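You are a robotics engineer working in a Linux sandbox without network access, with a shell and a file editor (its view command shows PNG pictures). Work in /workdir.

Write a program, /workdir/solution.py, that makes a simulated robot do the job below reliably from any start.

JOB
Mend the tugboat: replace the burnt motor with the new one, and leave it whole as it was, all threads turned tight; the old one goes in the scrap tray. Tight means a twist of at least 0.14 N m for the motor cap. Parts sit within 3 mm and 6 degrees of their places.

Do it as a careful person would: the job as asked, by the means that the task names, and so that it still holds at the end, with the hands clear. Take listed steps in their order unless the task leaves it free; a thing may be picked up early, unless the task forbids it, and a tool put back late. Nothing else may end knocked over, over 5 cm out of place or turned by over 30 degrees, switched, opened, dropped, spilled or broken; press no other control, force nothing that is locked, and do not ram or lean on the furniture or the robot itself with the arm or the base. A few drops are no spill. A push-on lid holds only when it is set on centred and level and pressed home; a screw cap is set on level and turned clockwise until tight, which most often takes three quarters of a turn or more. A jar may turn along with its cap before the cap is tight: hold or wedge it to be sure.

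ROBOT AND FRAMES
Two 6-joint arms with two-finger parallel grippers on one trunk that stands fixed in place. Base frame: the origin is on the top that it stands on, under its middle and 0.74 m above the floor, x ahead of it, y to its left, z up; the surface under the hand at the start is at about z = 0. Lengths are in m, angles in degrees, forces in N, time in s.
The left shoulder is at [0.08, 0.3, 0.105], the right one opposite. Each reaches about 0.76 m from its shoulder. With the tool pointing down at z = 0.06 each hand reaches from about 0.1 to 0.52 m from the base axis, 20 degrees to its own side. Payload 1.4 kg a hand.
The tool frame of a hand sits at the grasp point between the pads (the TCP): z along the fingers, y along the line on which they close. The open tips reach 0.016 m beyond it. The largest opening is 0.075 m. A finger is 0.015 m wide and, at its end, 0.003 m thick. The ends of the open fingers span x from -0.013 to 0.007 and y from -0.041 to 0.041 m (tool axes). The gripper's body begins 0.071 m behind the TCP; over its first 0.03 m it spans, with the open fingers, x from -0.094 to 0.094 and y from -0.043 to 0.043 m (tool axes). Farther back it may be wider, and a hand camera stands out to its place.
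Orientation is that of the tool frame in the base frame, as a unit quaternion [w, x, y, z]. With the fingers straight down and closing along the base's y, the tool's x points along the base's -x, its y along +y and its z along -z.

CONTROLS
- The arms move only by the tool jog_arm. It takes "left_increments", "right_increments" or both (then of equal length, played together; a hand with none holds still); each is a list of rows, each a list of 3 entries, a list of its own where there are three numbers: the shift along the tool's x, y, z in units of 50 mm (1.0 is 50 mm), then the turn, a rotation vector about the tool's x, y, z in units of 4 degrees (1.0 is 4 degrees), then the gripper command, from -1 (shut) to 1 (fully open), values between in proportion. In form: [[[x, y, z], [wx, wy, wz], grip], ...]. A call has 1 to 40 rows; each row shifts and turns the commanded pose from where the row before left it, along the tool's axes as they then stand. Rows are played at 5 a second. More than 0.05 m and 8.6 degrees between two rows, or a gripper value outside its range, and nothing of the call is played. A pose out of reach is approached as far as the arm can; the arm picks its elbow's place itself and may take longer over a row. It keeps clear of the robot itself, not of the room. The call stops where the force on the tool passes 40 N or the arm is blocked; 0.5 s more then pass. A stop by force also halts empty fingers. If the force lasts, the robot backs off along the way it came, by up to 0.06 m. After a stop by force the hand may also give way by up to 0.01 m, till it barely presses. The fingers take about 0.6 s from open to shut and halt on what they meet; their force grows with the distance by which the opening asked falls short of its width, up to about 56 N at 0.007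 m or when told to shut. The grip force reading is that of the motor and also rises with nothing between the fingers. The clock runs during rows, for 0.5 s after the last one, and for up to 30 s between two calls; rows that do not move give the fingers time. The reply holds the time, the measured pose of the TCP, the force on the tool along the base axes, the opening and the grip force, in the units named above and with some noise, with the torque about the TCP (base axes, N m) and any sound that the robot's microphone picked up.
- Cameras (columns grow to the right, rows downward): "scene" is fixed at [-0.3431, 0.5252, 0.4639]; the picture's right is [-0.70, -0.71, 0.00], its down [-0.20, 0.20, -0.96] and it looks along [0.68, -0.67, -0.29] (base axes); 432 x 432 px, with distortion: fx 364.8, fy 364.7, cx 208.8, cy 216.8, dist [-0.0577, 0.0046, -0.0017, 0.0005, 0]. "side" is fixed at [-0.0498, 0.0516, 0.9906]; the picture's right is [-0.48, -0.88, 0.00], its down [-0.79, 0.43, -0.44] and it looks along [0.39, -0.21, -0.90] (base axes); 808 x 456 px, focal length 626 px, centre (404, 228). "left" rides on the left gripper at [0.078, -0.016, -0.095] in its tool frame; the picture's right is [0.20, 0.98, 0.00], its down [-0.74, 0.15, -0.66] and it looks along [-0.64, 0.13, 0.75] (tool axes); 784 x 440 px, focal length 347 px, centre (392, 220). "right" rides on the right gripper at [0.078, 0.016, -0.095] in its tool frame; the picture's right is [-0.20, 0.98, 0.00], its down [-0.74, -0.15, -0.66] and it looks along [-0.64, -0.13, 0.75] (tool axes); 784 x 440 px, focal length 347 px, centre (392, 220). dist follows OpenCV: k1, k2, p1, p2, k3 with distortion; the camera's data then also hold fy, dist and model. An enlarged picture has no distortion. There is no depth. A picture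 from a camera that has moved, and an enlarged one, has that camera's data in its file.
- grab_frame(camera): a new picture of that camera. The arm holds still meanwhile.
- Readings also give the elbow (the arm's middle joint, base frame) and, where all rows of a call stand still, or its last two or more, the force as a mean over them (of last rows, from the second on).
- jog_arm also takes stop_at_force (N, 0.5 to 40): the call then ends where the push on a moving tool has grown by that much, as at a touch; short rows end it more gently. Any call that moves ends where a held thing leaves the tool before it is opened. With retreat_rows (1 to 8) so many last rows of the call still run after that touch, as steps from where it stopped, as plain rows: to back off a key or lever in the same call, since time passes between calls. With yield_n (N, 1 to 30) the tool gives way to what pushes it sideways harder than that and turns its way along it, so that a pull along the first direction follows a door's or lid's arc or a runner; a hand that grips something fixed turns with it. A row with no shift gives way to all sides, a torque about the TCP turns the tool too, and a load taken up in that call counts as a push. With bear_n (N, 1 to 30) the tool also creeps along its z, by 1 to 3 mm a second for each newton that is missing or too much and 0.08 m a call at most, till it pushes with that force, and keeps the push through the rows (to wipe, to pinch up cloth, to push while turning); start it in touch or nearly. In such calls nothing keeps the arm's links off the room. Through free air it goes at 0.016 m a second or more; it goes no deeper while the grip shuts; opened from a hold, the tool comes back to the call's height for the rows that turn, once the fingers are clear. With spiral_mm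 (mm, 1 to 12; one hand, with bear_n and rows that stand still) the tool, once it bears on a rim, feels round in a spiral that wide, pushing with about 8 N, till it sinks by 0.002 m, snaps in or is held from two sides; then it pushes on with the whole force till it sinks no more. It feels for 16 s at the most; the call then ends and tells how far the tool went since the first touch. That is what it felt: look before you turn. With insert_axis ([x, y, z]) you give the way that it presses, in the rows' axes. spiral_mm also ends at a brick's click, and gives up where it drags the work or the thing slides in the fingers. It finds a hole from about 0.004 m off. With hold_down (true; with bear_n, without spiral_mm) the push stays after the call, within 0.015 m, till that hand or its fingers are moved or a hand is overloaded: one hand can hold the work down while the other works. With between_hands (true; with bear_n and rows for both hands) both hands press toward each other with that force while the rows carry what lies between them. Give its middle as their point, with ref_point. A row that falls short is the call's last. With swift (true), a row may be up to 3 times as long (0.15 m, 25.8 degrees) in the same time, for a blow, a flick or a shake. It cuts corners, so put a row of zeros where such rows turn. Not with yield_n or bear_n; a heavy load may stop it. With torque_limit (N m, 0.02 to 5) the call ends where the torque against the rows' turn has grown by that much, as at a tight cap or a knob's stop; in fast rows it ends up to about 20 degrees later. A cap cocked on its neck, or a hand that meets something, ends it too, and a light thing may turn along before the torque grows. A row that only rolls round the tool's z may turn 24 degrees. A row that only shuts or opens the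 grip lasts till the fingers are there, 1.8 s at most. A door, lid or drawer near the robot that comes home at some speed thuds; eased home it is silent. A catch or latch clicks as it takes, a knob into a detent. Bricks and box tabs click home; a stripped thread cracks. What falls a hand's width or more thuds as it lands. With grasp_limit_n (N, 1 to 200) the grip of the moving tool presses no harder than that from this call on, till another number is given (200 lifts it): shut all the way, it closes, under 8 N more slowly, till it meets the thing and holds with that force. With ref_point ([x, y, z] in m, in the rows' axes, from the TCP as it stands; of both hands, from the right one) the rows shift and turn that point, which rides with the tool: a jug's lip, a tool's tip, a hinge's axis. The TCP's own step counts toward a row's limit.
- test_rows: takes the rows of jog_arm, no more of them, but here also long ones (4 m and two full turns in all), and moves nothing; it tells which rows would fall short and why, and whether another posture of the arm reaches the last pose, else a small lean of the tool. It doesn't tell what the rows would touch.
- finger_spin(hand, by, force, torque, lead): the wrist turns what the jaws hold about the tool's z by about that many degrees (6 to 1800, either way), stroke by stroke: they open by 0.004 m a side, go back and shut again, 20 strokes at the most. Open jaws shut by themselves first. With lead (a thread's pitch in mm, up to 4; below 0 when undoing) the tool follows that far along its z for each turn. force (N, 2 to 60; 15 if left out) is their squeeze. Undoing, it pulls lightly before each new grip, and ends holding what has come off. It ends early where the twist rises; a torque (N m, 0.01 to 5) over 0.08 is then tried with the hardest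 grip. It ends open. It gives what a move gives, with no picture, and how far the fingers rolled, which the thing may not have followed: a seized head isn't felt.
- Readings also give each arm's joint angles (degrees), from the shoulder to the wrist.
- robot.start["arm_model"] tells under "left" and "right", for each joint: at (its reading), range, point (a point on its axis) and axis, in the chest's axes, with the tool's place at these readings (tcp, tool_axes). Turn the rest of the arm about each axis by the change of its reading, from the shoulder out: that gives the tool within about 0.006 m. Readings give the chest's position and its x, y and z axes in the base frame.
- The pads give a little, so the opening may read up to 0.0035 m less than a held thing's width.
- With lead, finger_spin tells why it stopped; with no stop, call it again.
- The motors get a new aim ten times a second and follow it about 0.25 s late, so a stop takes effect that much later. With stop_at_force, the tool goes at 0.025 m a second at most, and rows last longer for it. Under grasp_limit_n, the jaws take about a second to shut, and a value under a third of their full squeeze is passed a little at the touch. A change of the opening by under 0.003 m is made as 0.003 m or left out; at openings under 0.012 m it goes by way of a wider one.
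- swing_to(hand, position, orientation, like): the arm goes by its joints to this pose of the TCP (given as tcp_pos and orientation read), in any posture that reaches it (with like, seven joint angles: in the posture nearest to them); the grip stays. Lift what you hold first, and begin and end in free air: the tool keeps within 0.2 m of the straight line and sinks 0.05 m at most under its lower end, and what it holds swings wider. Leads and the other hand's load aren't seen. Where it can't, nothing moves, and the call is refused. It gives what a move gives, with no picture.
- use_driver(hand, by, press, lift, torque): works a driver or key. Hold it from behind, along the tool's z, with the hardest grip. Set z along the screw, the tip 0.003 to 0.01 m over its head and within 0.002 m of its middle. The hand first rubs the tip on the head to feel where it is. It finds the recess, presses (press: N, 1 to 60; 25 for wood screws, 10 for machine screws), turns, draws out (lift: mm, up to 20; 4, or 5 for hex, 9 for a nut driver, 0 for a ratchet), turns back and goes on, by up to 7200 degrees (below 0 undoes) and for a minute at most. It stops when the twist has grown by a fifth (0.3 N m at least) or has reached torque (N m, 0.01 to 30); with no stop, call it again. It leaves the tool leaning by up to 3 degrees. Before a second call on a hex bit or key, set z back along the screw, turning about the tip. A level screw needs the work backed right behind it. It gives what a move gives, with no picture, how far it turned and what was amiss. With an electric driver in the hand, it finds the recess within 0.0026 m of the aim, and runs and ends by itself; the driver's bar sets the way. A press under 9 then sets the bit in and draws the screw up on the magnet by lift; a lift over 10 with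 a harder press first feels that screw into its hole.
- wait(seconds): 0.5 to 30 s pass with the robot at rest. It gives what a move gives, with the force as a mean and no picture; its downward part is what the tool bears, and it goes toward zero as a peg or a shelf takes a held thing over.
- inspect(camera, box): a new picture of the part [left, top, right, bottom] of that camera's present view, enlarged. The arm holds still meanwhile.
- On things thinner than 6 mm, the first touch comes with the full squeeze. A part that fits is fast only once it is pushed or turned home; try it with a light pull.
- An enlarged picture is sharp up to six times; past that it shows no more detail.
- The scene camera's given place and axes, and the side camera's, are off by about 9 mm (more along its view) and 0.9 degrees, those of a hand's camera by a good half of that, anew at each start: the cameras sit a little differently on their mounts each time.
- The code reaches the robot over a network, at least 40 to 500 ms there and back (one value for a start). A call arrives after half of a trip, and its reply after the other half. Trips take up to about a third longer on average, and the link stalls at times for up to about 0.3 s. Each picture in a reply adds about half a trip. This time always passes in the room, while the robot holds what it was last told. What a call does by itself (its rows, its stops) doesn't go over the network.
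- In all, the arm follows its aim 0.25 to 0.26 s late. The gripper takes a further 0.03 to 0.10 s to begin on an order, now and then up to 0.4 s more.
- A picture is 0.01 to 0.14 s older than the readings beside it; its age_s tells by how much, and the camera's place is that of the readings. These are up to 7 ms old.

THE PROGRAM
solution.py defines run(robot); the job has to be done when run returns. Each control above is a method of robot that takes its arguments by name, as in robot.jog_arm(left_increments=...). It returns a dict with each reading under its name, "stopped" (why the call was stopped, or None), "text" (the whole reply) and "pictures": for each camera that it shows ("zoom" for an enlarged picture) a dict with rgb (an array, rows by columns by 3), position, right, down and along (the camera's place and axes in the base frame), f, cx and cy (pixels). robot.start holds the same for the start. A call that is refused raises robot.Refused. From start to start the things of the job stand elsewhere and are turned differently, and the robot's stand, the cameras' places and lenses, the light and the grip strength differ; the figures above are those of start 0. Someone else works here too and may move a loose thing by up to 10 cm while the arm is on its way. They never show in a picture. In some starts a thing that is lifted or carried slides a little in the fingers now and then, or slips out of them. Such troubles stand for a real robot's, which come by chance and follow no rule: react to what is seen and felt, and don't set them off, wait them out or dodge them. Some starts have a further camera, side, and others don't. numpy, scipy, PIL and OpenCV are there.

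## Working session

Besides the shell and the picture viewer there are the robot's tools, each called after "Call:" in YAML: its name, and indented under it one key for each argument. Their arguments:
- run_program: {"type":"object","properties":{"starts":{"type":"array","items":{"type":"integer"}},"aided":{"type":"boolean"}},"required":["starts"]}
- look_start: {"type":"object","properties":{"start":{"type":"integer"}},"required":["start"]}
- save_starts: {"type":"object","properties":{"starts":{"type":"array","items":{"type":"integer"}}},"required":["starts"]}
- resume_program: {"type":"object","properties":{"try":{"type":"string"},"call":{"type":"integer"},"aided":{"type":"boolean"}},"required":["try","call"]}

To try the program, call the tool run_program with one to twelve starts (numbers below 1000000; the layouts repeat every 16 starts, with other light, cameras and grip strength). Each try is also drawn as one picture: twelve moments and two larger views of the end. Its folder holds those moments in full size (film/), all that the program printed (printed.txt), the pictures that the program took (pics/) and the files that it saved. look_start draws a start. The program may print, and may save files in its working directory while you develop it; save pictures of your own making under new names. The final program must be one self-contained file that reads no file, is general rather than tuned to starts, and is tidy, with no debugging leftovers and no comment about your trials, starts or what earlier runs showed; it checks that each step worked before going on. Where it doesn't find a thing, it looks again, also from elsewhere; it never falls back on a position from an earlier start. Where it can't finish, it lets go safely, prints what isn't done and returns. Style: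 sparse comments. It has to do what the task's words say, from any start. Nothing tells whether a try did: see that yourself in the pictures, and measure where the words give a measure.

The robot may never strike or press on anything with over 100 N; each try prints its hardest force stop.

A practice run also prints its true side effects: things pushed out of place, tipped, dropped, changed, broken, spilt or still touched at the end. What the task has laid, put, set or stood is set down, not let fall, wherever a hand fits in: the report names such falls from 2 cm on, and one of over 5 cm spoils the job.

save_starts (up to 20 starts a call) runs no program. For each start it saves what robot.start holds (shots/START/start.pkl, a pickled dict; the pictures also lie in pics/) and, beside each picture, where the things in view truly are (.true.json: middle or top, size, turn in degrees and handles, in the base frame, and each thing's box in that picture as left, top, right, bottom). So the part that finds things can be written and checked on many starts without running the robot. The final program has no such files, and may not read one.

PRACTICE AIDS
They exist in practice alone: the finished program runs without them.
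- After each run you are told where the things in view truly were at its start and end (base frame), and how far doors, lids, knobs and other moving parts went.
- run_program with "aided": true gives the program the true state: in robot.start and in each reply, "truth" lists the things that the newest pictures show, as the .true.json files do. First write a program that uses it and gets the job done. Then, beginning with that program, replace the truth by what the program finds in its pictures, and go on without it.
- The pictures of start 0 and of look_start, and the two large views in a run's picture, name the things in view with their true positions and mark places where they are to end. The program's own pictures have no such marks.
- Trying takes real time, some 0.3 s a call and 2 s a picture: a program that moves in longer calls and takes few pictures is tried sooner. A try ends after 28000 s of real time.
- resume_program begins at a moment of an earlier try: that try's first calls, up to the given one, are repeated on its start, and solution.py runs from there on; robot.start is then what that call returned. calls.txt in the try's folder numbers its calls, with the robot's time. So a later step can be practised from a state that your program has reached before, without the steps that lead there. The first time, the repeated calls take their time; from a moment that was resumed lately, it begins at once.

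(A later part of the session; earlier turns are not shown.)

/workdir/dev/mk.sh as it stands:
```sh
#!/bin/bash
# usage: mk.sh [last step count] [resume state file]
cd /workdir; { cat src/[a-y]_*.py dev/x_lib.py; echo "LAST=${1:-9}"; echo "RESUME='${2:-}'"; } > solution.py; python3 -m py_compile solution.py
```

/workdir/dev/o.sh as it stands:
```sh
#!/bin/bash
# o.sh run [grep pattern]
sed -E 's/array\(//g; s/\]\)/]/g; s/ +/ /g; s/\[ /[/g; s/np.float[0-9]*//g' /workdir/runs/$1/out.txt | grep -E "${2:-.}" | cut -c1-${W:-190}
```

Call:
run_program:
  starts: [145,146,147,148,149,150,151,153,154,155,156,157]

```text
start 145: the program ran to its end; ended at 721 s after 380 calls; force stops 0; side effects: none; picture: runs/053_start145/film.png
truly, at the start (base frame, m): new motor middle [0.138, -0.001, 0.012], turned -52.0 degrees; boat cabin middle [0.297, -0.11, 0.08], turned -90.0 degrees; scrap tray top [0.194, -0.107, 0.004], turned 93.0 degrees; push pin middle [0.357, 0.281, 0.017], turned -90.0 degrees; push pin middle [0.357, 0.335, 0.017], turned -90.0 degrees; drive link middle [0.324, 0.282, 0.017], turned -90.0 degrees; link stand middle [0.337, 0.308, 0.009], turned -90.0 degrees; drive motor middle [0.244, 0.28, 0.008], turned -94.0 degrees; drive motor middle [0.244, 0.34, 0.008], turned -84.0 degrees; leaflet middle [0.531, 0.48, 0.133], turned -90.0 degrees; drive cover middle [0.167, 0.33, 0.006], turned -94.0 degrees; drive cover middle [0.167, 0.24, 0.006], turned -87.0 degrees; scrap tray middle [0.194, -0.107, 0.011], turned 93.0 degrees; leaflet middle [0.516, -0.015, 0.133], turned -92.0 degrees; motor stand middle [0.177, 0.05, 0.006], turned -90.0 degrees; drive housing middle [0.258, 0.626, 0.011], turned -87.0 degrees
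truly, at the end (base frame, m): new motor middle [0.297, -0.11, 0.063], turned 35.0 degrees; motor cap middle [0.297, -0.11, 0.071], turned -10.0 degrees; boat cabin middle [0.297, -0.11, 0.08], turned -90.0 degrees; burnt motor middle [0.197, -0.101, 0.022], turned -25.0 degrees; scrap tray top [0.194, -0.107, 0.004], turned 93.0 degrees; drive motor middle [0.244, 0.28, 0.008], turned -94.0 degrees; drive motor middle [0.244, 0.34, 0.008], turned -84.0 degrees; drive cover middle [0.167, 0.33, 0.006], turned -94.0 degrees; drive cover middle [0.167, 0.24, 0.006], turned -87.0 degrees; drive link middle [0.324, 0.282, 0.017], turned -90.0 degrees; link stand middle [0.337, 0.308, 0.009], turned -90.0 degrees; scrap tray middle [0.194, -0.107, 0.011], turned 93.0 degrees; motor stand middle [0.177, 0.05, 0.006], turned -90.0 degrees; leaflet middle [0.531, 0.48, 0.133], turned -90.0 degrees; drive housing middle [0.258, 0.626, 0.011], turned -87.0 degrees; leaflet middle [0.516, -0.015, 0.133], turned -92.0 degrees
The tugboat is mended.

start 146: the program ran to its end; ended at 658 s after 368 calls; force stops 0; side effects: none; picture: runs/053_start146/film.png
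truly, at the start (base frame, m): new motor middle [0.073, 0.104, 0.018], turned 86.0 degrees; boat cabin middle [0.217, 0.132, 0.08], turned -45.0 degrees; scrap tray top [0.298, -0.048, 0.004], turned -45.0 degrees; leaflet middle [0.394, 0.236, 0.133], turned -57.0 degrees; scrap tray middle [0.298, -0.048, 0.011], turned -45.0 degrees; motor stand middle [0.019, 0.161, 0.006], turned -45.0 degrees
truly, at the end (base frame, m): new motor middle [0.217, 0.132, 0.063], turned 157.0 degrees; motor cap middle [0.217, 0.132, 0.071], turned -23.0 degrees; boat cabin middle [0.217, 0.132, 0.08], turned -45.0 degrees; burnt motor middle [0.297, -0.051, 0.022], turned -88.0 degrees; scrap tray top [0.298, -0.048, 0.004], turned -45.0 degrees; leaflet middle [0.394, 0.236, 0.133], turned -57.0 degrees; motor stand middle [0.019, 0.161, 0.006], turned -45.0 degrees; scrap tray middle [0.298, -0.048, 0.011], turned -45.0 degrees; push pin middle [-0.017, 0.451, 0.017], turned -45.0 degrees; drive link middle [-0.041, 0.428, 0.017], turned -45.0 degrees; link stand middle [-0.05, 0.456, 0.009], turned -45.0 degrees; drive motor middle [-0.096, 0.371, 0.008], turned -49.0 degrees; drive link middle [-0.079, 0.467, 0.017], turned -45.0 degrees; drive cover middle [-0.123, 0.287, 0.006], turned -42.0 degrees; drive motor middle [-0.138, 0.413, 0.008], turned -39.0 degrees
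Trying again: the cabin is not where it was.
The tugboat is mended.

start 147: the program ran to its end; ended at 793 s after 392 calls; force stops 0; side effects: none; picture: runs/053_start147/film.png
truly, at the start (base frame, m): new motor middle [0.328, 0.027, 0.018], turned -168.0 degrees; boat cabin middle [0.397, 0.09, 0.08], turned -90.0 degrees; scrap tray top [0.327, -0.095, 0.004], turned -90.0 degrees; motor stand middle [0.277, 0.25, 0.006], turned -90.0 degrees; drive link middle [0.424, 0.482, 0.017], turned -90.0 degrees; push pin middle [0.457, 0.481, 0.017], turned -90.0 degrees; drive motor middle [0.344, 0.48, 0.008], turned -94.0 degrees; drive cover middle [0.267, 0.44, 0.006], turned -87.0 degrees; scrap tray middle [0.327, -0.095, 0.011], turned -90.0 degrees; link stand middle [0.437, 0.508, 0.009], turned -90.0 degrees; drive link middle [0.424, 0.536, 0.017], turned -90.0 degrees; push pin middle [0.457, 0.535, 0.017], turned -90.0 degrees; drive motor middle [0.344, 0.54, 0.008], turned -84.0 degrees; drive cover middle [0.267, 0.53, 0.006], turned -94.0 degrees; leaflet middle [0.599, 0.0, 0.133], turned -92.0 degrees; leaflet middle [0.631, 0.68, 0.133], turned -90.0 degrees
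truly, at the end (base frame, m): new motor middle [0.397, 0.09, 0.063], turned -167.0 degrees; motor cap middle [0.397, 0.09, 0.071], turned -8.0 degrees; boat cabin middle [0.397, 0.09, 0.08], turned -90.0 degrees; burnt motor middle [0.333, -0.094, 0.022], turned -149.0 degrees; scrap tray top [0.327, -0.095, 0.004], turned -90.0 degrees; motor stand middle [0.277, 0.25, 0.006], turned -90.0 degrees; drive cover middle [0.267, 0.44, 0.006], turned -87.0 degrees; drive motor middle [0.344, 0.48, 0.008], turned -94.0 degrees; scrap tray middle [0.327, -0.095, 0.011], turned -90.0 degrees; drive cover middle [0.267, 0.53, 0.006], turned -94.0 degrees; drive link middle [0.424, 0.482, 0.017], turned -90.0 degrees; drive motor middle [0.344, 0.54, 0.008], turned -84.0 degrees; link stand middle [0.437, 0.508, 0.009], turned -90.0 degrees; drive link middle [0.424, 0.536, 0.017], turned -90.0 degrees
The tugboat is mended.

start 148: the program ran to its end; ended at 1064 s after 579 calls; force stops 0; side effects: none; picture: runs/053_start148/film.png
truly, at the start (base frame, m): new motor middle [0.169, 0.207, 0.018], turned 82.0 degrees; boat cabin middle [0.397, -0.01, 0.08], turned -90.0 degrees; scrap tray top [0.327, -0.195, 0.004], turned -90.0 degrees; drive link middle [0.424, 0.382, 0.017], turned -90.0 degrees; push pin middle [0.457, 0.381, 0.017], turned -90.0 degrees; drive motor middle [0.344, 0.38, 0.008], turned -94.0 degrees; link stand middle [0.437, 0.408, 0.009], turned -90.0 degrees; scrap tray middle [0.327, -0.195, 0.011], turned -90.0 degrees; drive cover middle [0.267, 0.34, 0.006], turned -87.0 degrees; drive link middle [0.424, 0.436, 0.017], turned -90.0 degrees; push pin middle [0.457, 0.435, 0.017], turned -90.0 degrees;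 drive motor middle [0.344, 0.44, 0.008], turned -84.0 degrees; motor stand middle [0.277, 0.15, 0.006], turned -90.0 degrees; drive cover middle [0.267, 0.43, 0.006], turned -94.0 degrees; leaflet middle [0.611, 0.058, 0.133], turned -88.0 degrees; leaflet middle [0.631, 0.58, 0.133], turned -90.0 degrees
truly, at the end (base frame, m): new motor middle [0.397, -0.01, 0.063], turned -46.0 degrees; motor cap middle [0.397, -0.01, 0.071], turned -97.0 degrees; boat cabin middle [0.397, -0.01, 0.08], turned -90.0 degrees; burnt motor middle [0.327, -0.195, 0.022], turned -120.0 degrees; scrap tray top [0.327, -0.195, 0.004], turned -90.0 degrees; drive cover middle [0.267, 0.34, 0.006], turned -87.0 degrees; drive cover middle [0.267, 0.43, 0.006], turned -94.0 degrees; scrap tray middle [0.327, -0.195, 0.011], turned -90.0 degrees; drive motor middle [0.344, 0.38, 0.008], turned -94.0 degrees; motor stand middle [0.277, 0.15, 0.006], turned -90.0 degrees; drive motor middle [0.344, 0.44, 0.008], turned -84.0 degrees; drive link middle [0.424, 0.382, 0.017], turned -90.0 degrees; drive link middle [0.424, 0.436, 0.017], turned -90.0 degrees; push pin middle [0.457, 0.381, 0.017], turned -90.0 degrees; link stand middle [0.437, 0.408, 0.009], turned -90.0 degrees
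Trying again: the new motor is not where it was.
The tugboat is mended.

start 149: the program ran to its end; ended at 629 s after 371 calls; force stops 0; side effects: none; picture: runs/053_start149/film.png
truly, at the start (base frame, m): new motor middle [0.116, 0.103, 0.018], turned 30.0 degrees; boat cabin middle [0.347, 0.04, 0.08], turned -90.0 degrees; scrap tray top [0.277, -0.145, 0.004], turned -90.0 degrees; push pin middle [0.407, 0.431, 0.017], turned -90.0 degrees; drive link middle [0.374, 0.432, 0.017], turned -90.0 degrees; link stand middle [0.387, 0.458, 0.009], turned -90.0 degrees; drive motor middle [0.294, 0.43, 0.008], turned -94.0 degrees; push pin middle [0.407, 0.485, 0.017], turned -90.0 degrees; leaflet middle [0.536, 0.119, 0.133], turned -81.0 degrees; drive link middle [0.374, 0.486, 0.017], turned -90.0 degrees; scrap tray middle [0.277, -0.145, 0.011], turned -90.0 degrees; motor stand middle [0.227, 0.2, 0.006], turned -90.0 degrees; drive cover middle [0.217, 0.39, 0.006], turned -87.0 degrees; drive cover middle [0.217, 0.48, 0.006], turned -94.0 degrees; leaflet middle [0.581, 0.63, 0.133], turned -90.0 degrees
truly, at the end (base frame, m): new motor middle [0.347, 0.04, 0.063], turned 79.0 degrees; motor cap middle [0.347, 0.04, 0.071], turned -103.0 degrees; boat cabin middle [0.347, 0.04, 0.08], turned -90.0 degrees; burnt motor middle [0.28, -0.145, 0.022], turned -149.0 degrees; scrap tray top [0.278, -0.144, 0.004], turned -90.0 degrees; drive cover middle [0.217, 0.39, 0.006], turned -87.0 degrees; motor stand middle [0.227, 0.2, 0.006], turned -90.0 degrees; drive motor middle [0.294, 0.43, 0.008], turned -94.0 degrees; scrap tray middle [0.278, -0.144, 0.011], turned -90.0 degrees; drive cover middle [0.217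, 0.48, 0.006], turned -94.0 degrees; link stand middle [0.387, 0.458, 0.009], turned -90.0 degrees; leaflet middle [0.536, 0.119, 0.133], turned -81.0 degrees
The tugboat is mended.

start 150: the program ran to its end; ended at 772 s after 480 calls; force stops 0; side effects: none; picture: runs/053_start150/film.png
truly, at the start (base frame, m): new motor middle [0.307, 0.181, 0.018], turned 24.0 degrees; boat cabin middle [0.297, -0.01, 0.08], turned -90.0 degrees; scrap tray top [0.227, -0.195, 0.004], turned -90.0 degrees; push pin middle [0.357, 0.381, 0.017], turned -90.0 degrees; drive link middle [0.324, 0.382, 0.017], turned -90.0 degrees; scrap tray middle [0.227, -0.195, 0.011], turned -90.0 degrees; link stand middle [0.337, 0.408, 0.009], turned -90.0 degrees; push pin middle [0.357, 0.435, 0.017], turned -90.0 degrees; drive link middle [0.324, 0.436, 0.017], turned -90.0 degrees; drive motor middle [0.244, 0.38, 0.008], turned -94.0 degrees; leaflet middle [0.482, -0.136, 0.133], turned -100.0 degrees; drive cover middle [0.167, 0.34, 0.006], turned -87.0 degrees; motor stand middle [0.177, 0.15, 0.006], turned -90.0 degrees; drive cover middle [0.167, 0.43, 0.006], turned -94.0 degrees; leaflet middle [0.531, 0.58, 0.133], turned -90.0 degrees
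truly, at the end (base frame, m): new motor middle [0.297, -0.01, 0.063], turned -139.0 degrees; motor cap middle [0.297, -0.01, 0.071], turned -66.0 degrees; boat cabin middle [0.297, -0.01, 0.08], turned -90.0 degrees; burnt motor middle [0.232, -0.194, 0.022], turned -150.0 degrees; scrap tray top [0.227, -0.195, 0.004], turned -90.0 degrees; drive cover middle [0.165, 0.348, 0.006], turned -78.0 degrees; drive motor middle [0.244, 0.38, 0.008], turned -94.0 degrees; scrap tray middle [0.227, -0.195, 0.011], turned -90.0 degrees; drive link middle [0.324, 0.382, 0.017], turned -90.0 degrees; drive cover middle [0.167, 0.43, 0.006], turned -94.0 degrees; push pin middle [0.357, 0.381, 0.017], turned -90.0 degrees; link stand middle [0.337, 0.408, 0.009], turned -90.0 degrees; motor stand middle [0.176, 0.15, 0.006], turned -89.0 degrees; push pin middle [0.357, 0.435, 0.017], turned -90.0 degrees; leaflet middle [0.482, -0.136, 0.133], turned -100.0 degrees; leaflet middle [0.531, 0.58, 0.133], turned -90.0 degrees
Trying again: the new motor slipped out of the fingers.
The tugboat is mended.

start 151: the program ran to its end; ended at 729 s after 447 calls; force stops 0; side effects: none; picture: runs/053_start151/film.png
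truly, at the start (base frame, m): new motor middle [0.391, 0.028, 0.012], turned 91.0 degrees; boat cabin middle [0.297, 0.04, 0.08], turned -90.0 degrees; scrap tray top [0.227, -0.145, 0.004], turned -90.0 degrees; push pin middle [0.357, 0.431, 0.017], turned -90.0 degrees; drive link middle [0.324, 0.432, 0.017], turned -90.0 degrees; link stand middle [0.337, 0.458, 0.009], turned -90.0 degrees; push pin middle [0.357, 0.485, 0.017], turned -90.0 degrees; scrap tray middle [0.227, -0.145, 0.011], turned -90.0 degrees; leaflet middle [0.508, 0.057, 0.133], turned -94.0 degrees; motor stand middle [0.177, 0.2, 0.006], turned -90.0 degrees; drive cover middle [0.167, 0.39, 0.006], turned -87.0 degrees; drive cover middle [0.167, 0.48, 0.006], turned -94.0 degrees; leaflet middle [0.531, 0.63, 0.133], turned -90.0 degrees
truly, at the end (base frame, m): new motor middle [0.297, 0.04, 0.063], turned -178.0 degrees; motor cap middle [0.297, 0.04, 0.071], turned 25.0 degrees; boat cabin middle [0.297, 0.04, 0.08], turned -90.0 degrees; burnt motor middle [0.23, -0.143, 0.022], turned -166.0 degrees; scrap tray top [0.232, -0.14, 0.004], turned -89.0 degrees; drive cover middle [0.167, 0.39, 0.006], turned -87.0 degrees; motor stand middle [0.177, 0.2, 0.006], turned -90.0 degrees; scrap tray middle [0.232, -0.14, 0.011], turned -89.0 degrees; push pin middle [0.357, 0.431, 0.017], turned -90.0 degrees; drive cover middle [0.167, 0.48, 0.006], turned -94.0 degrees; link stand middle [0.337, 0.458, 0.009], turned -90.0 degrees; leaflet middle [0.512, 0.058, 0.133], turned -93.0 degrees
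The tugboat is mended.

start 153: the program ran to its end; ended at 813 s after 367 calls; force stops 0; side effects: none; picture: runs/053_start153/film.png
truly, at the start (base frame, m): new motor middle [0.278, 0.133, 0.018], turned 121.0 degrees; boat cabin middle [0.347, 0.04, 0.08], turned -90.0 degrees; scrap tray top [0.277, -0.145, 0.004], turned -90.0 degrees; push pin middle [0.407, 0.431, 0.017], turned -90.0 degrees; drive link middle [0.374, 0.432, 0.017], turned -90.0 degrees; link stand middle [0.387, 0.458, 0.009], turned -90.0 degrees; drive motor middle [0.294, 0.43, 0.008], turned -94.0 degrees; push pin middle [0.407, 0.485, 0.017], turned -90.0 degrees; drive link middle [0.374, 0.486, 0.017], turned -90.0 degrees; motor stand middle [0.227, 0.2, 0.006], turned -90.0 degrees; scrap tray middle [0.277, -0.145, 0.011], turned -90.0 degrees; drive cover middle [0.217, 0.39, 0.006], turned -87.0 degrees; drive motor middle [0.294, 0.49, 0.008], turned -84.0 degrees; leaflet middle [0.554, 0.078, 0.133], turned -90.0 degrees; drive cover middle [0.217, 0.48, 0.006], turned -94.0 degrees; leaflet middle [0.581, 0.63, 0.133], turned -90.0 degrees
truly, at the end (base frame, m): new motor middle [0.347, 0.04, 0.063], turned 122.0 degrees; motor cap middle [0.347, 0.04, 0.071], turned -69.0 degrees; boat cabin middle [0.347, 0.04, 0.08], turned -90.0 degrees; burnt motor middle [0.286, -0.141, 0.022], turned -150.0 degrees; scrap tray top [0.278, -0.145, 0.004], turned -90.0 degrees; drive cover middle [0.217, 0.39, 0.006], turned -87.0 degrees; motor stand middle [0.227, 0.2, 0.006], turned -90.0 degrees; drive motor middle [0.294, 0.43, 0.008], turned -94.0 degrees; scrap tray middle [0.278, -0.145, 0.011], turned -90.0 degrees; drive cover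 middle [0.217, 0.48, 0.006], turned -94.0 degrees; drive link middle [0.374, 0.432, 0.017], turned -90.0 degrees; drive motor middle [0.294, 0.49, 0.008], turned -84.0 degrees; push pin middle [0.407, 0.431, 0.017], turned -90.0 degrees; drive link middle [0.374, 0.486, 0.017], turned -90.0 degrees; link stand middle [0.387, 0.458, 0.009], turned -90.0 degrees; push pin middle [0.407, 0.485, 0.017], turned -90.0 degrees
Trying again: the cabin is not where it was.
The tugboat is mended.

start 154: the program ran to its end; ended at 679 s after 411 calls; force stops 0; side effects: none; picture: runs/053_start154/film.png
truly, at the start (base frame, m): new motor middle [0.355, 0.186, 0.012], turned 174.0 degrees; boat cabin middle [0.347, 0.04, 0.08], turned -90.0 degrees; scrap tray top [0.277, -0.145, 0.004], turned -90.0 degrees; push pin middle [0.407, 0.431, 0.017], turned -90.0 degrees; drive link middle [0.374, 0.432, 0.017], turned -90.0 degrees; link stand middle [0.387, 0.458, 0.009], turned -90.0 degrees; leaflet middle [0.53, 0.133, 0.133], turned -90.0 degrees; drive motor middle [0.294, 0.43, 0.008], turned -94.0 degrees; push pin middle [0.407, 0.485, 0.017], turned -90.0 degrees; drive link middle [0.374, 0.486, 0.017], turned -90.0 degrees; scrap tray middle [0.277, -0.145, 0.011], turned -90.0 degrees; motor stand middle [0.227, 0.2, 0.006], turned -90.0 degrees; drive cover middle [0.217, 0.39, 0.006], turned -87.0 degrees; leaflet middle [0.581, 0.63, 0.133], turned -90.0 degrees
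truly, at the end (base frame, m): new motor middle [0.347, 0.04, 0.063], turned 95.0 degrees; motor cap middle [0.347, 0.04, 0.071], turned -85.0 degrees; boat cabin middle [0.347, 0.04, 0.08], turned -89.0 degrees; burnt motor middle [0.282, -0.144, 0.022], turned -149.0 degrees; scrap tray top [0.277, -0.145, 0.004], turned -90.0 degrees; drive cover middle [0.217, 0.39, 0.006], turned -87.0 degrees; motor stand middle [0.227, 0.2, 0.006], turned -90.0 degrees; drive motor middle [0.294, 0.43, 0.008], turned -94.0 degrees; scrap tray middle [0.277, -0.145, 0.011], turned -90.0 degrees; drive link middle [0.374, 0.432, 0.017], turned -90.0 degrees; push pin middle [0.407, 0.431, 0.017], turned -90.0 degrees; link stand middle [0.387, 0.458, 0.009], turned -90.0 degrees; leaflet middle [0.53, 0.133, 0.133], turned -90.0 degrees
The tugboat is mended.

start 155: the program ran to its end; ended at 769 s after 481 calls; force stops 0; side effects: none; picture: runs/053_start155/film.png
truly, at the start (base frame, m): new motor middle [0.375, 0.164, 0.018], turned -129.0 degrees; boat cabin middle [0.397, -0.01, 0.08], turned -90.0 degrees; scrap tray top [0.327, -0.195, 0.004], turned -90.0 degrees; drive link middle [0.424, 0.382, 0.017], turned -90.0 degrees; push pin middle [0.457, 0.381, 0.017], turned -90.0 degrees; drive motor middle [0.344, 0.38, 0.008], turned -94.0 degrees; link stand middle [0.437, 0.408, 0.009], turned -90.0 degrees; scrap tray middle [0.327, -0.195, 0.011], turned -90.0 degrees; drive link middle [0.424, 0.436, 0.017], turned -90.0 degrees; drive cover middle [0.267, 0.34, 0.006], turned -87.0 degrees; push pin middle [0.457, 0.435, 0.017], turned -90.0 degrees; drive motor middle [0.344, 0.44, 0.008], turned -84.0 degrees; motor stand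 middle [0.277, 0.15, 0.006], turned -90.0 degrees; drive cover middle [0.267, 0.43, 0.006], turned -94.0 degrees; leaflet middle [0.602, -0.085, 0.133], turned -91.0 degrees; leaflet middle [0.631, 0.58, 0.133], turned -90.0 degrees
truly, at the end (base frame, m): new motor middle [0.397, -0.01, 0.063], turned -141.0 degrees; motor cap middle [0.397, -0.01, 0.071], turned -96.0 degrees; boat cabin middle [0.397, -0.01, 0.08], turned -89.0 degrees; burnt motor middle [0.332, -0.196, 0.022], turned -135.0 degrees; scrap tray top [0.33, -0.194, 0.004], turned -90.0 degrees; drive cover middle [0.267, 0.34, 0.006], turned -87.0 degrees; drive cover middle [0.267, 0.43, 0.006], turned -94.0 degrees; drive motor middle [0.344, 0.38, 0.008], turned -94.0 degrees; scrap tray middle [0.33, -0.194, 0.011], turned -90.0 degrees; motor stand middle [0.277, 0.15, 0.006], turned -90.0 degrees; drive motor middle [0.344, 0.44, 0.008], turned -84.0 degrees; drive link middle [0.424, 0.382, 0.017], turned -90.0 degrees; drive link middle [0.424, 0.436, 0.017], turned -90.0 degrees; link stand middle [0.437, 0.408, 0.009], turned -90.0 degrees; leaflet middle [0.602, -0.085, 0.133], turned -91.0 degrees
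The tugboat is mended.

start 156: the program ran to its end; ended at 792 s after 414 calls; force stops 1, the hardest at 40 N; side effects: none; picture: runs/053_start156/film.png
truly, at the start (base frame, m): new motor middle [0.215, 0.01, 0.018], turned 7.0 degrees; boat cabin middle [0.397, 0.09, 0.08], turned -90.0 degrees; scrap tray top [0.327, -0.095, 0.004], turned -90.0 degrees; motor stand middle [0.277, 0.25, 0.006], turned -90.0 degrees; drive link middle [0.424, 0.482, 0.017], turned -90.0 degrees; push pin middle [0.457, 0.481, 0.017], turned -90.0 degrees; drive motor middle [0.344, 0.48, 0.008], turned -94.0 degrees; drive cover middle [0.267, 0.44, 0.006], turned -87.0 degrees; scrap tray middle [0.327, -0.095, 0.011], turned -90.0 degrees; link stand middle [0.437, 0.508, 0.009], turned -90.0 degrees; drive link middle [0.424, 0.536, 0.017], turned -90.0 degrees; push pin middle [0.457, 0.535, 0.017], turned -90.0 degrees; drive motor middle [0.344, 0.54, 0.008], turned -84.0 degrees; drive cover middle [0.267, 0.53, 0.006], turned -94.0 degrees; leaflet middle [0.596, 0.045, 0.133], turned -95.0 degrees; leaflet middle [0.631, 0.68, 0.133], turned -90.0 degrees
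truly, at the end (base frame, m): new motor middle [0.397, 0.09, 0.063], turned -7.0 degrees; motor cap middle [0.397, 0.09, 0.071], turned 8.0 degrees; boat cabin middle [0.397, 0.09, 0.08], turned -90.0 degrees; burnt motor middle [0.33, -0.098, 0.022], turned -105.0 degrees; scrap tray top [0.327, -0.095, 0.004], turned -90.0 degrees; motor stand middle [0.277, 0.25, 0.006], turned -90.0 degrees; drive cover middle [0.267, 0.44, 0.006], turned -87.0 degrees; drive motor middle [0.344, 0.48, 0.008], turned -94.0 degrees; drive cover middle [0.267, 0.53, 0.006], turned -94.0 degrees; scrap tray middle [0.327, -0.095, 0.011], turned -90.0 degrees; drive link middle [0.424, 0.482, 0.017], turned -90.0 degrees; drive motor middle [0.344, 0.54, 0.008], turned -84.0 degrees; push pin middle [0.457, 0.481, 0.017], turned -90.0 degrees; link stand middle [0.437, 0.508, 0.009], turned -90.0 degrees; drive link middle [0.424, 0.536, 0.017], turned -90.0 degrees; push pin middle [0.457, 0.535, 0.017], turned -90.0 degrees
Trying again: the boat could not be made out.
Trying again: the boat could not be made out.
The tugboat is mended.

start 157: the program ran to its end; ended at 812 s after 459 calls; force stops 0; side effects: none; picture: runs/053_start157/film.png
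truly, at the start (base frame, m): new motor middle [0.301, 0.113, 0.012], turned 92.0 degrees; boat cabin middle [0.397, 0.09, 0.08], turned -90.0 degrees; scrap tray top [0.327, -0.095, 0.004], turned -90.0 degrees; motor stand middle [0.277, 0.25, 0.006], turned -90.0 degrees; drive link middle [0.424, 0.482, 0.017], turned -90.0 degrees; push pin middle [0.457, 0.481, 0.017], turned -90.0 degrees; drive motor middle [0.344, 0.48, 0.008], turned -94.0 degrees; drive cover middle [0.267, 0.44, 0.006], turned -87.0 degrees; leaflet middle [0.607, 0.167, 0.133], turned -94.0 degrees; scrap tray middle [0.327, -0.095, 0.011], turned -90.0 degrees; link stand middle [0.437, 0.508, 0.009], turned -90.0 degrees; drive link middle [0.424, 0.536, 0.017], turned -90.0 degrees; push pin middle [0.457, 0.535, 0.017], turned -90.0 degrees; drive motor middle [0.344, 0.54, 0.008], turned -84.0 degrees; leaflet middle [0.631, 0.68, 0.133], turned -90.0 degrees
truly, at the end (base frame, m): new motor middle [0.397, 0.09, 0.063], turned -139.0 degrees; motor cap middle [0.397, 0.09, 0.071], turned -98.0 degrees; boat cabin middle [0.397, 0.09, 0.08], turned -90.0 degrees; burnt motor middle [0.332, -0.103, 0.022], turned -136.0 degrees; scrap tray top [0.327, -0.095, 0.004], turned -90.0 degrees; motor stand middle [0.277, 0.25, 0.006], turned -90.0 degrees; drive cover middle [0.267, 0.44, 0.006], turned -87.0 degrees; drive motor middle [0.344, 0.48, 0.008], turned -94.0 degrees; scrap tray middle [0.327, -0.095, 0.011], turned -90.0 degrees; drive link middle [0.424, 0.482, 0.017], turned -90.0 degrees; push pin middle [0.457, 0.481, 0.017], turned -90.0 degrees; link stand middle [0.437, 0.508, 0.009], turned -90.0 degrees; leaflet middle [0.607, 0.167, 0.133], turned -94.0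 degrees
The tugboat is mended.
```

```bash
cd /workdir; cp solution.py final_053.py; ls runs/053_start156; cat runs/053_start156/printed.txt; head -5 runs/053_start156/calls.txt; grep -n -i "stop\|force" runs/053_start156/calls.txt | head; ls runs/053_start156/pics | wc -l
```

```text
calls.txt
film
film.png
pics
printed.txt
solution.py
Trying again: the boat could not be made out.
Trying again: the boat could not be made out.
The tugboat is mended.
1 0.2 s grab_frame
2 5.6 s jog_arm
3 5.9 s grab_frame
4 6.4 s grab_frame
5 11.7 s jog_arm
354
```

View /workdir/runs/053_start156/film.png

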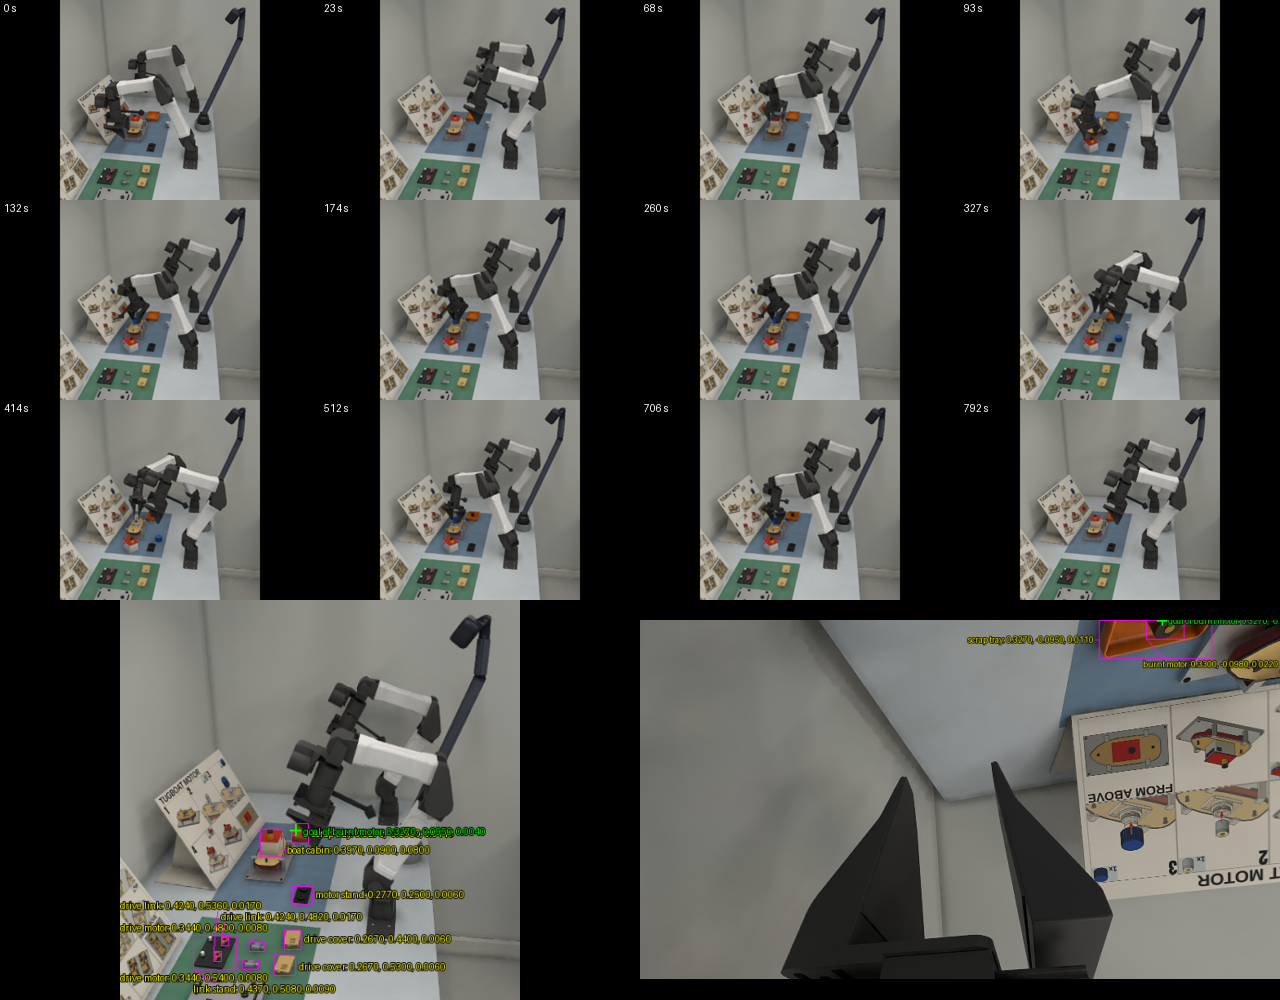

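```bash
cd /workdir; tail -70 runs/053_start156/calls.txt | tr '\n' ';'; dev/mk.sh
```

```text
345 672.5 s jog_arm;346 672.8 s grab_frame;347 673.5 s inspect;348 675.8 s jog_arm;349 676.1 s grab_frame;350 676.8 s inspect;351 679.2 s jog_arm;352 681.8 s jog_arm;353 684.4 s jog_arm;354 687.0 s jog_arm;355 689.6 s jog_arm;356 692.1 s jog_arm;357 694.5 s jog_arm;358 695.9 s jog_arm;359 697.3 s jog_arm;360 706.2 s jog_arm;361 707.5 s jog_arm;362 709.6 s jog_arm;363 710.0 s grab_frame;364 710.7 s inspect;365 713.0 s jog_arm;366 713.3 s grab_frame;367 714.0 s inspect;368 716.4 s jog_arm;369 716.8 s grab_frame;370 717.6 s inspect;371 720.9 s jog_arm;372 723.5 s jog_arm;373 726.1 s jog_arm;374 728.7 s jog_arm;375 731.3 s jog_arm;376 732.8 s jog_arm;377 735.1 s jog_arm;378 735.4 s grab_frame;379 736.2 s inspect;380 737.8 s jog_arm;381 742.5 s jog_arm;382 742.8 s grab_frame;383 745.3 s jog_arm;384 745.6 s grab_frame;385 748.5 s jog_arm;386 748.8 s grab_frame;387 751.3 s jog_arm;388 754.4 s jog_arm;389 754.7 s grab_frame;390 759.9 s jog_arm;391 760.2 s grab_frame;392 761.0 s grab_frame;393 763.3 s jog_arm;394 763.6 s grab_frame;395 764.3 s grab_frame;396 767.1 s jog_arm;397 767.4 s grab_frame;398 768.1 s grab_frame;399 770.2 s jog_arm;400 770.5 s grab_frame;401 771.3 s grab_frame;402 773.1 s jog_arm;403 773.4 s grab_frame;404 774.1 s grab_frame;405 775.8 s jog_arm;406 777.2 s jog_arm;407 778.6 s jog_arm;408 780.0 s jog_arm;409 781.4 s jog_arm;410 782.8 s jog_arm;411 785.6 s jog_arm;412 785.9 s grab_frame;413 786.5 s grab_frame;414 792.3 s jog_arm;
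```

Call:
run_program:
  starts: [156]

```text
start 156: the program ran to its end; ended at 779 s after 413 calls; force stops 0; side effects: none; picture: runs/054_start156/film.png
truly, at the start (base frame, m): new motor middle [0.215, 0.01, 0.018], turned 7.0 degrees; boat cabin middle [0.397, 0.09, 0.08], turned -90.0 degrees; scrap tray top [0.327, -0.095, 0.004], turned -90.0 degrees; motor stand middle [0.277, 0.25, 0.006], turned -90.0 degrees; drive link middle [0.424, 0.482, 0.017], turned -90.0 degrees; push pin middle [0.457, 0.481, 0.017], turned -90.0 degrees; drive motor middle [0.344, 0.48, 0.008], turned -94.0 degrees; drive cover middle [0.267, 0.44, 0.006], turned -87.0 degrees; scrap tray middle [0.327, -0.095, 0.011], turned -90.0 degrees; link stand middle [0.437, 0.508, 0.009], turned -90.0 degrees; drive link middle [0.424, 0.536, 0.017], turned -90.0 degrees; push pin middle [0.457, 0.535, 0.017], turned -90.0 degrees; drive motor middle [0.344, 0.54, 0.008], turned -84.0 degrees; drive cover middle [0.267, 0.53, 0.006], turned -94.0 degrees; leaflet middle [0.596, 0.045, 0.133], turned -95.0 degrees; leaflet middle [0.631, 0.68, 0.133], turned -90.0 degrees
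truly, at the end (base frame, m): new motor middle [0.397, 0.09, 0.063], turned -38.0 degrees; motor cap middle [0.397, 0.09, 0.071], turned 8.0 degrees; boat cabin middle [0.397, 0.09, 0.08], turned -90.0 degrees; burnt motor middle [0.328, -0.096, 0.022], turned -150.0 degrees; scrap tray top [0.327, -0.095, 0.004], turned -90.0 degrees; motor stand middle [0.277, 0.25, 0.006], turned -90.0 degrees; drive cover middle [0.267, 0.44, 0.006], turned -87.0 degrees; drive motor middle [0.344, 0.48, 0.008], turned -94.0 degrees; drive cover middle [0.267, 0.53, 0.006], turned -94.0 degrees; scrap tray middle [0.327, -0.095, 0.011], turned -90.0 degrees; drive link middle [0.424, 0.482, 0.017], turned -90.0 degrees; drive motor middle [0.344, 0.54, 0.008], turned -84.0 degrees; push pin middle [0.457, 0.481, 0.017], turned -90.0 degrees; link stand middle [0.437, 0.508, 0.009], turned -90.0 degrees; drive link middle [0.424, 0.536, 0.017], turned -90.0 degrees; push pin middle [0.457, 0.535, 0.017], turned -90.0 degrees
The tugboat is mended.
```

```bash
cd /workdir; ls runs/053_start156/pics | tail -36 | tr '\n' ' '; W=170 dev/o.sh 054_start156 | tail -50
```

```text
424_left.json 424_left.png 425_zoom.json 425_zoom.png 428_left.json 428_left.png 431_left.json 431_left.png 433_left.json 433_left.png 436_left.json 436_left.png 438_left.json 438_left.png 439_left.json 439_left.png 441_left.json 441_left.png 442_left.json 442_left.png 444_left.json 444_left.png 445_left.json 445_left.png 447_left.json 447_left.png 448_left.json 448_left.png 450_left.json 450_left.png 451_left.json 451_left.png 460_left.json 460_left.png 461_left.json 461_left.png [363] clasp cap 0.0382 0.0399
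[364] stroked -1 485 0.9 [-0.01 -0.26 0.1 ] [3.4 -5.5 4.8] [-0. -0.7 -0.5]
[365] stroked -1 450 0.9 [0.21 0.03 0.16] [3.4 -5.5 5.4] [-0.5 -0.1 -0.4]
[366] stroked -1 415 0.9 [0.38 0.07 0.37] [4.4 -6.5 5.7] [-0.7 0.7 -0.2]
[367] stroked -1 380 0.9 [0.18 -0.24 0.77] [-10.1 1.8 -0.2] [-0.3 1.2 0.6]
[370] see boat 0.91 427 [-0.3 1.1 1.3 0.6 -2.4 3.7]
[371] measure cap 0.92 97 [0.2 0.2 0.1 -4.1 -3.9 -0.5]
[371] seated cap 0.2377928674212812
[371] STEP put the cabin back
[371] real 703 cpu 51
[371] choose cabin left 0 0 1.1 0.3 1
[374] see cabin 0.99 242 [3.4 0.9 -2.1 5.3 -3.5 -12.4]
[376] see cabin 0.99 255 [0.2 0. -0. 3.7 0.9 -0.9]
[376] steer cabin [0.02 -0. -0.71] 0.3
[378] see cabin 0.99 273 [0.3 0.8 0.2 -2.2 -1. -1.4]
[378] steer cabin [-0.19 0.58 -0.63] 0.4
[379] clasp cabin 0.0525 0.0541
[381] measure cabin 0.92 232 [0.8 -0.2 0.1 8.7 -2.2 1.4]
[381] target cabin 1.0 [400.22 100.67 43.97]
[383] see boat 0.95 283 [-0.1 -0.3 1.3 1.6 -1.6 0.5]
[384] measure cabin 0.9 228 [0.1 -0. -0.1 2.1 0.4 1.1]
[386] see boat 0.95 295 [-0.5 0.3 0.5 0.1 -1.5 3.9]
[387] measure cabin 0.92 233 [-0. 0. -0. -0.2 -0.2 -0.1]
[387] steer cabin [0.24 1.11 2.85] 0.3
[389] see boat 0.89 208 [0.7 -0.1 0.5 1.3 -0.3 -1.1]
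[390] measure cabin 0.92 233 [-0.1 -0. 0.1 0.3 -0.3 -0.3]
[390] steer cabin [0.17 -1.19 2.88] 0.5
[392] see boat 0.92 229 [-1.1 0.5 -0.2 0.2 1.7 1.4]
[393] measure cabin 0.88 223 [0. -0. -0.3 0.8 -4.7 1.1]
[393] steer cabin [0.35 0.77 -1.58] 0.4
[395] see boat 0.9 210 [0.6 -0.1 -0.5 -1.5 -1.2 0.1]
[396] measure cabin 0.92 232 [-0. 0. 0.3 -0.6 5. -0.8]
[396] insert cabin [0. 0.] [-0.24 0.5 ] 4.4 [-0.6 -1.4 2.6]
[398] see boat 0.88 218 [-0.7 -0.8 -0.2 -2.1 2.3 -1. ]
[399] measure cabin 0.91 196 [0.1 0. 0.1 -0.3 3.7 -0.8]
[399] insert cabin pressed 1.0 [1. -1. 4.]
[401] see boat 0.89 221 [0.4 0.7 0.2 3. -0.3 -1. ]
[402] measure cabin 0.92 199 [0. -0. -0. 0.3 0.5 0.4]
[402] insert cabin lowered 1.0 [0.6 -0.6 5.5]
[403] press 14 [-0.5 -0.7 11.6] [0.08 0.14 0.02] 
[404] press 18 [-0.3 0.6 13.7] [0.07 0.23 0.02] 
[405] press 22 [2.3 -2.4 18.9] [-0.01 0.14 0.05] 
[406] press 26 [0.3 0. 20.8] [-0.03 0.09 0.05] 
[407] robot: heard: snap
[407] press 30 [3.6 -1. 26.2] [-0.1 0.34 0.04] heard: snap
[411] see boat 0.99 176 [0.2 -0.4 0.6 0.1 -1.2 2.8]
[412] measure cabin 1.0 218 [0.5 -0.3 -1. -5.7 4.8 3.8]
[412] seated cabin [0.5 -0.31 -0.79 -5.69 4.78 3.77]
[412] PRINT The tugboat is mended.
[413] real 760 cpu 58
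```

```bash
cd /workdir; python3 - <<'E'
import cv2,numpy as np
ims=[cv2.imread(f'runs/053_start156/pics/{n}_left.png') for n in (428,431,433,436,438,460)]
cv2.imwrite('/tmp/a.png',np.vstack([np.hstack(ims[i:i+2]) for i in (0,2,4)]))
E
cat runs/053_start156/pics/431_left.json
```

```text
{"position": [0.2932, 0.3349, 0.1414], "right": [0.5386, 0.8409, -0.0538], "down": [0.4365, -0.2239, 0.8714], "along": [0.7207, -0.4928, -0.4877], "f": 347.1, "cx": 392.0, "cy": 220.0, "age_s": 0.027}
```

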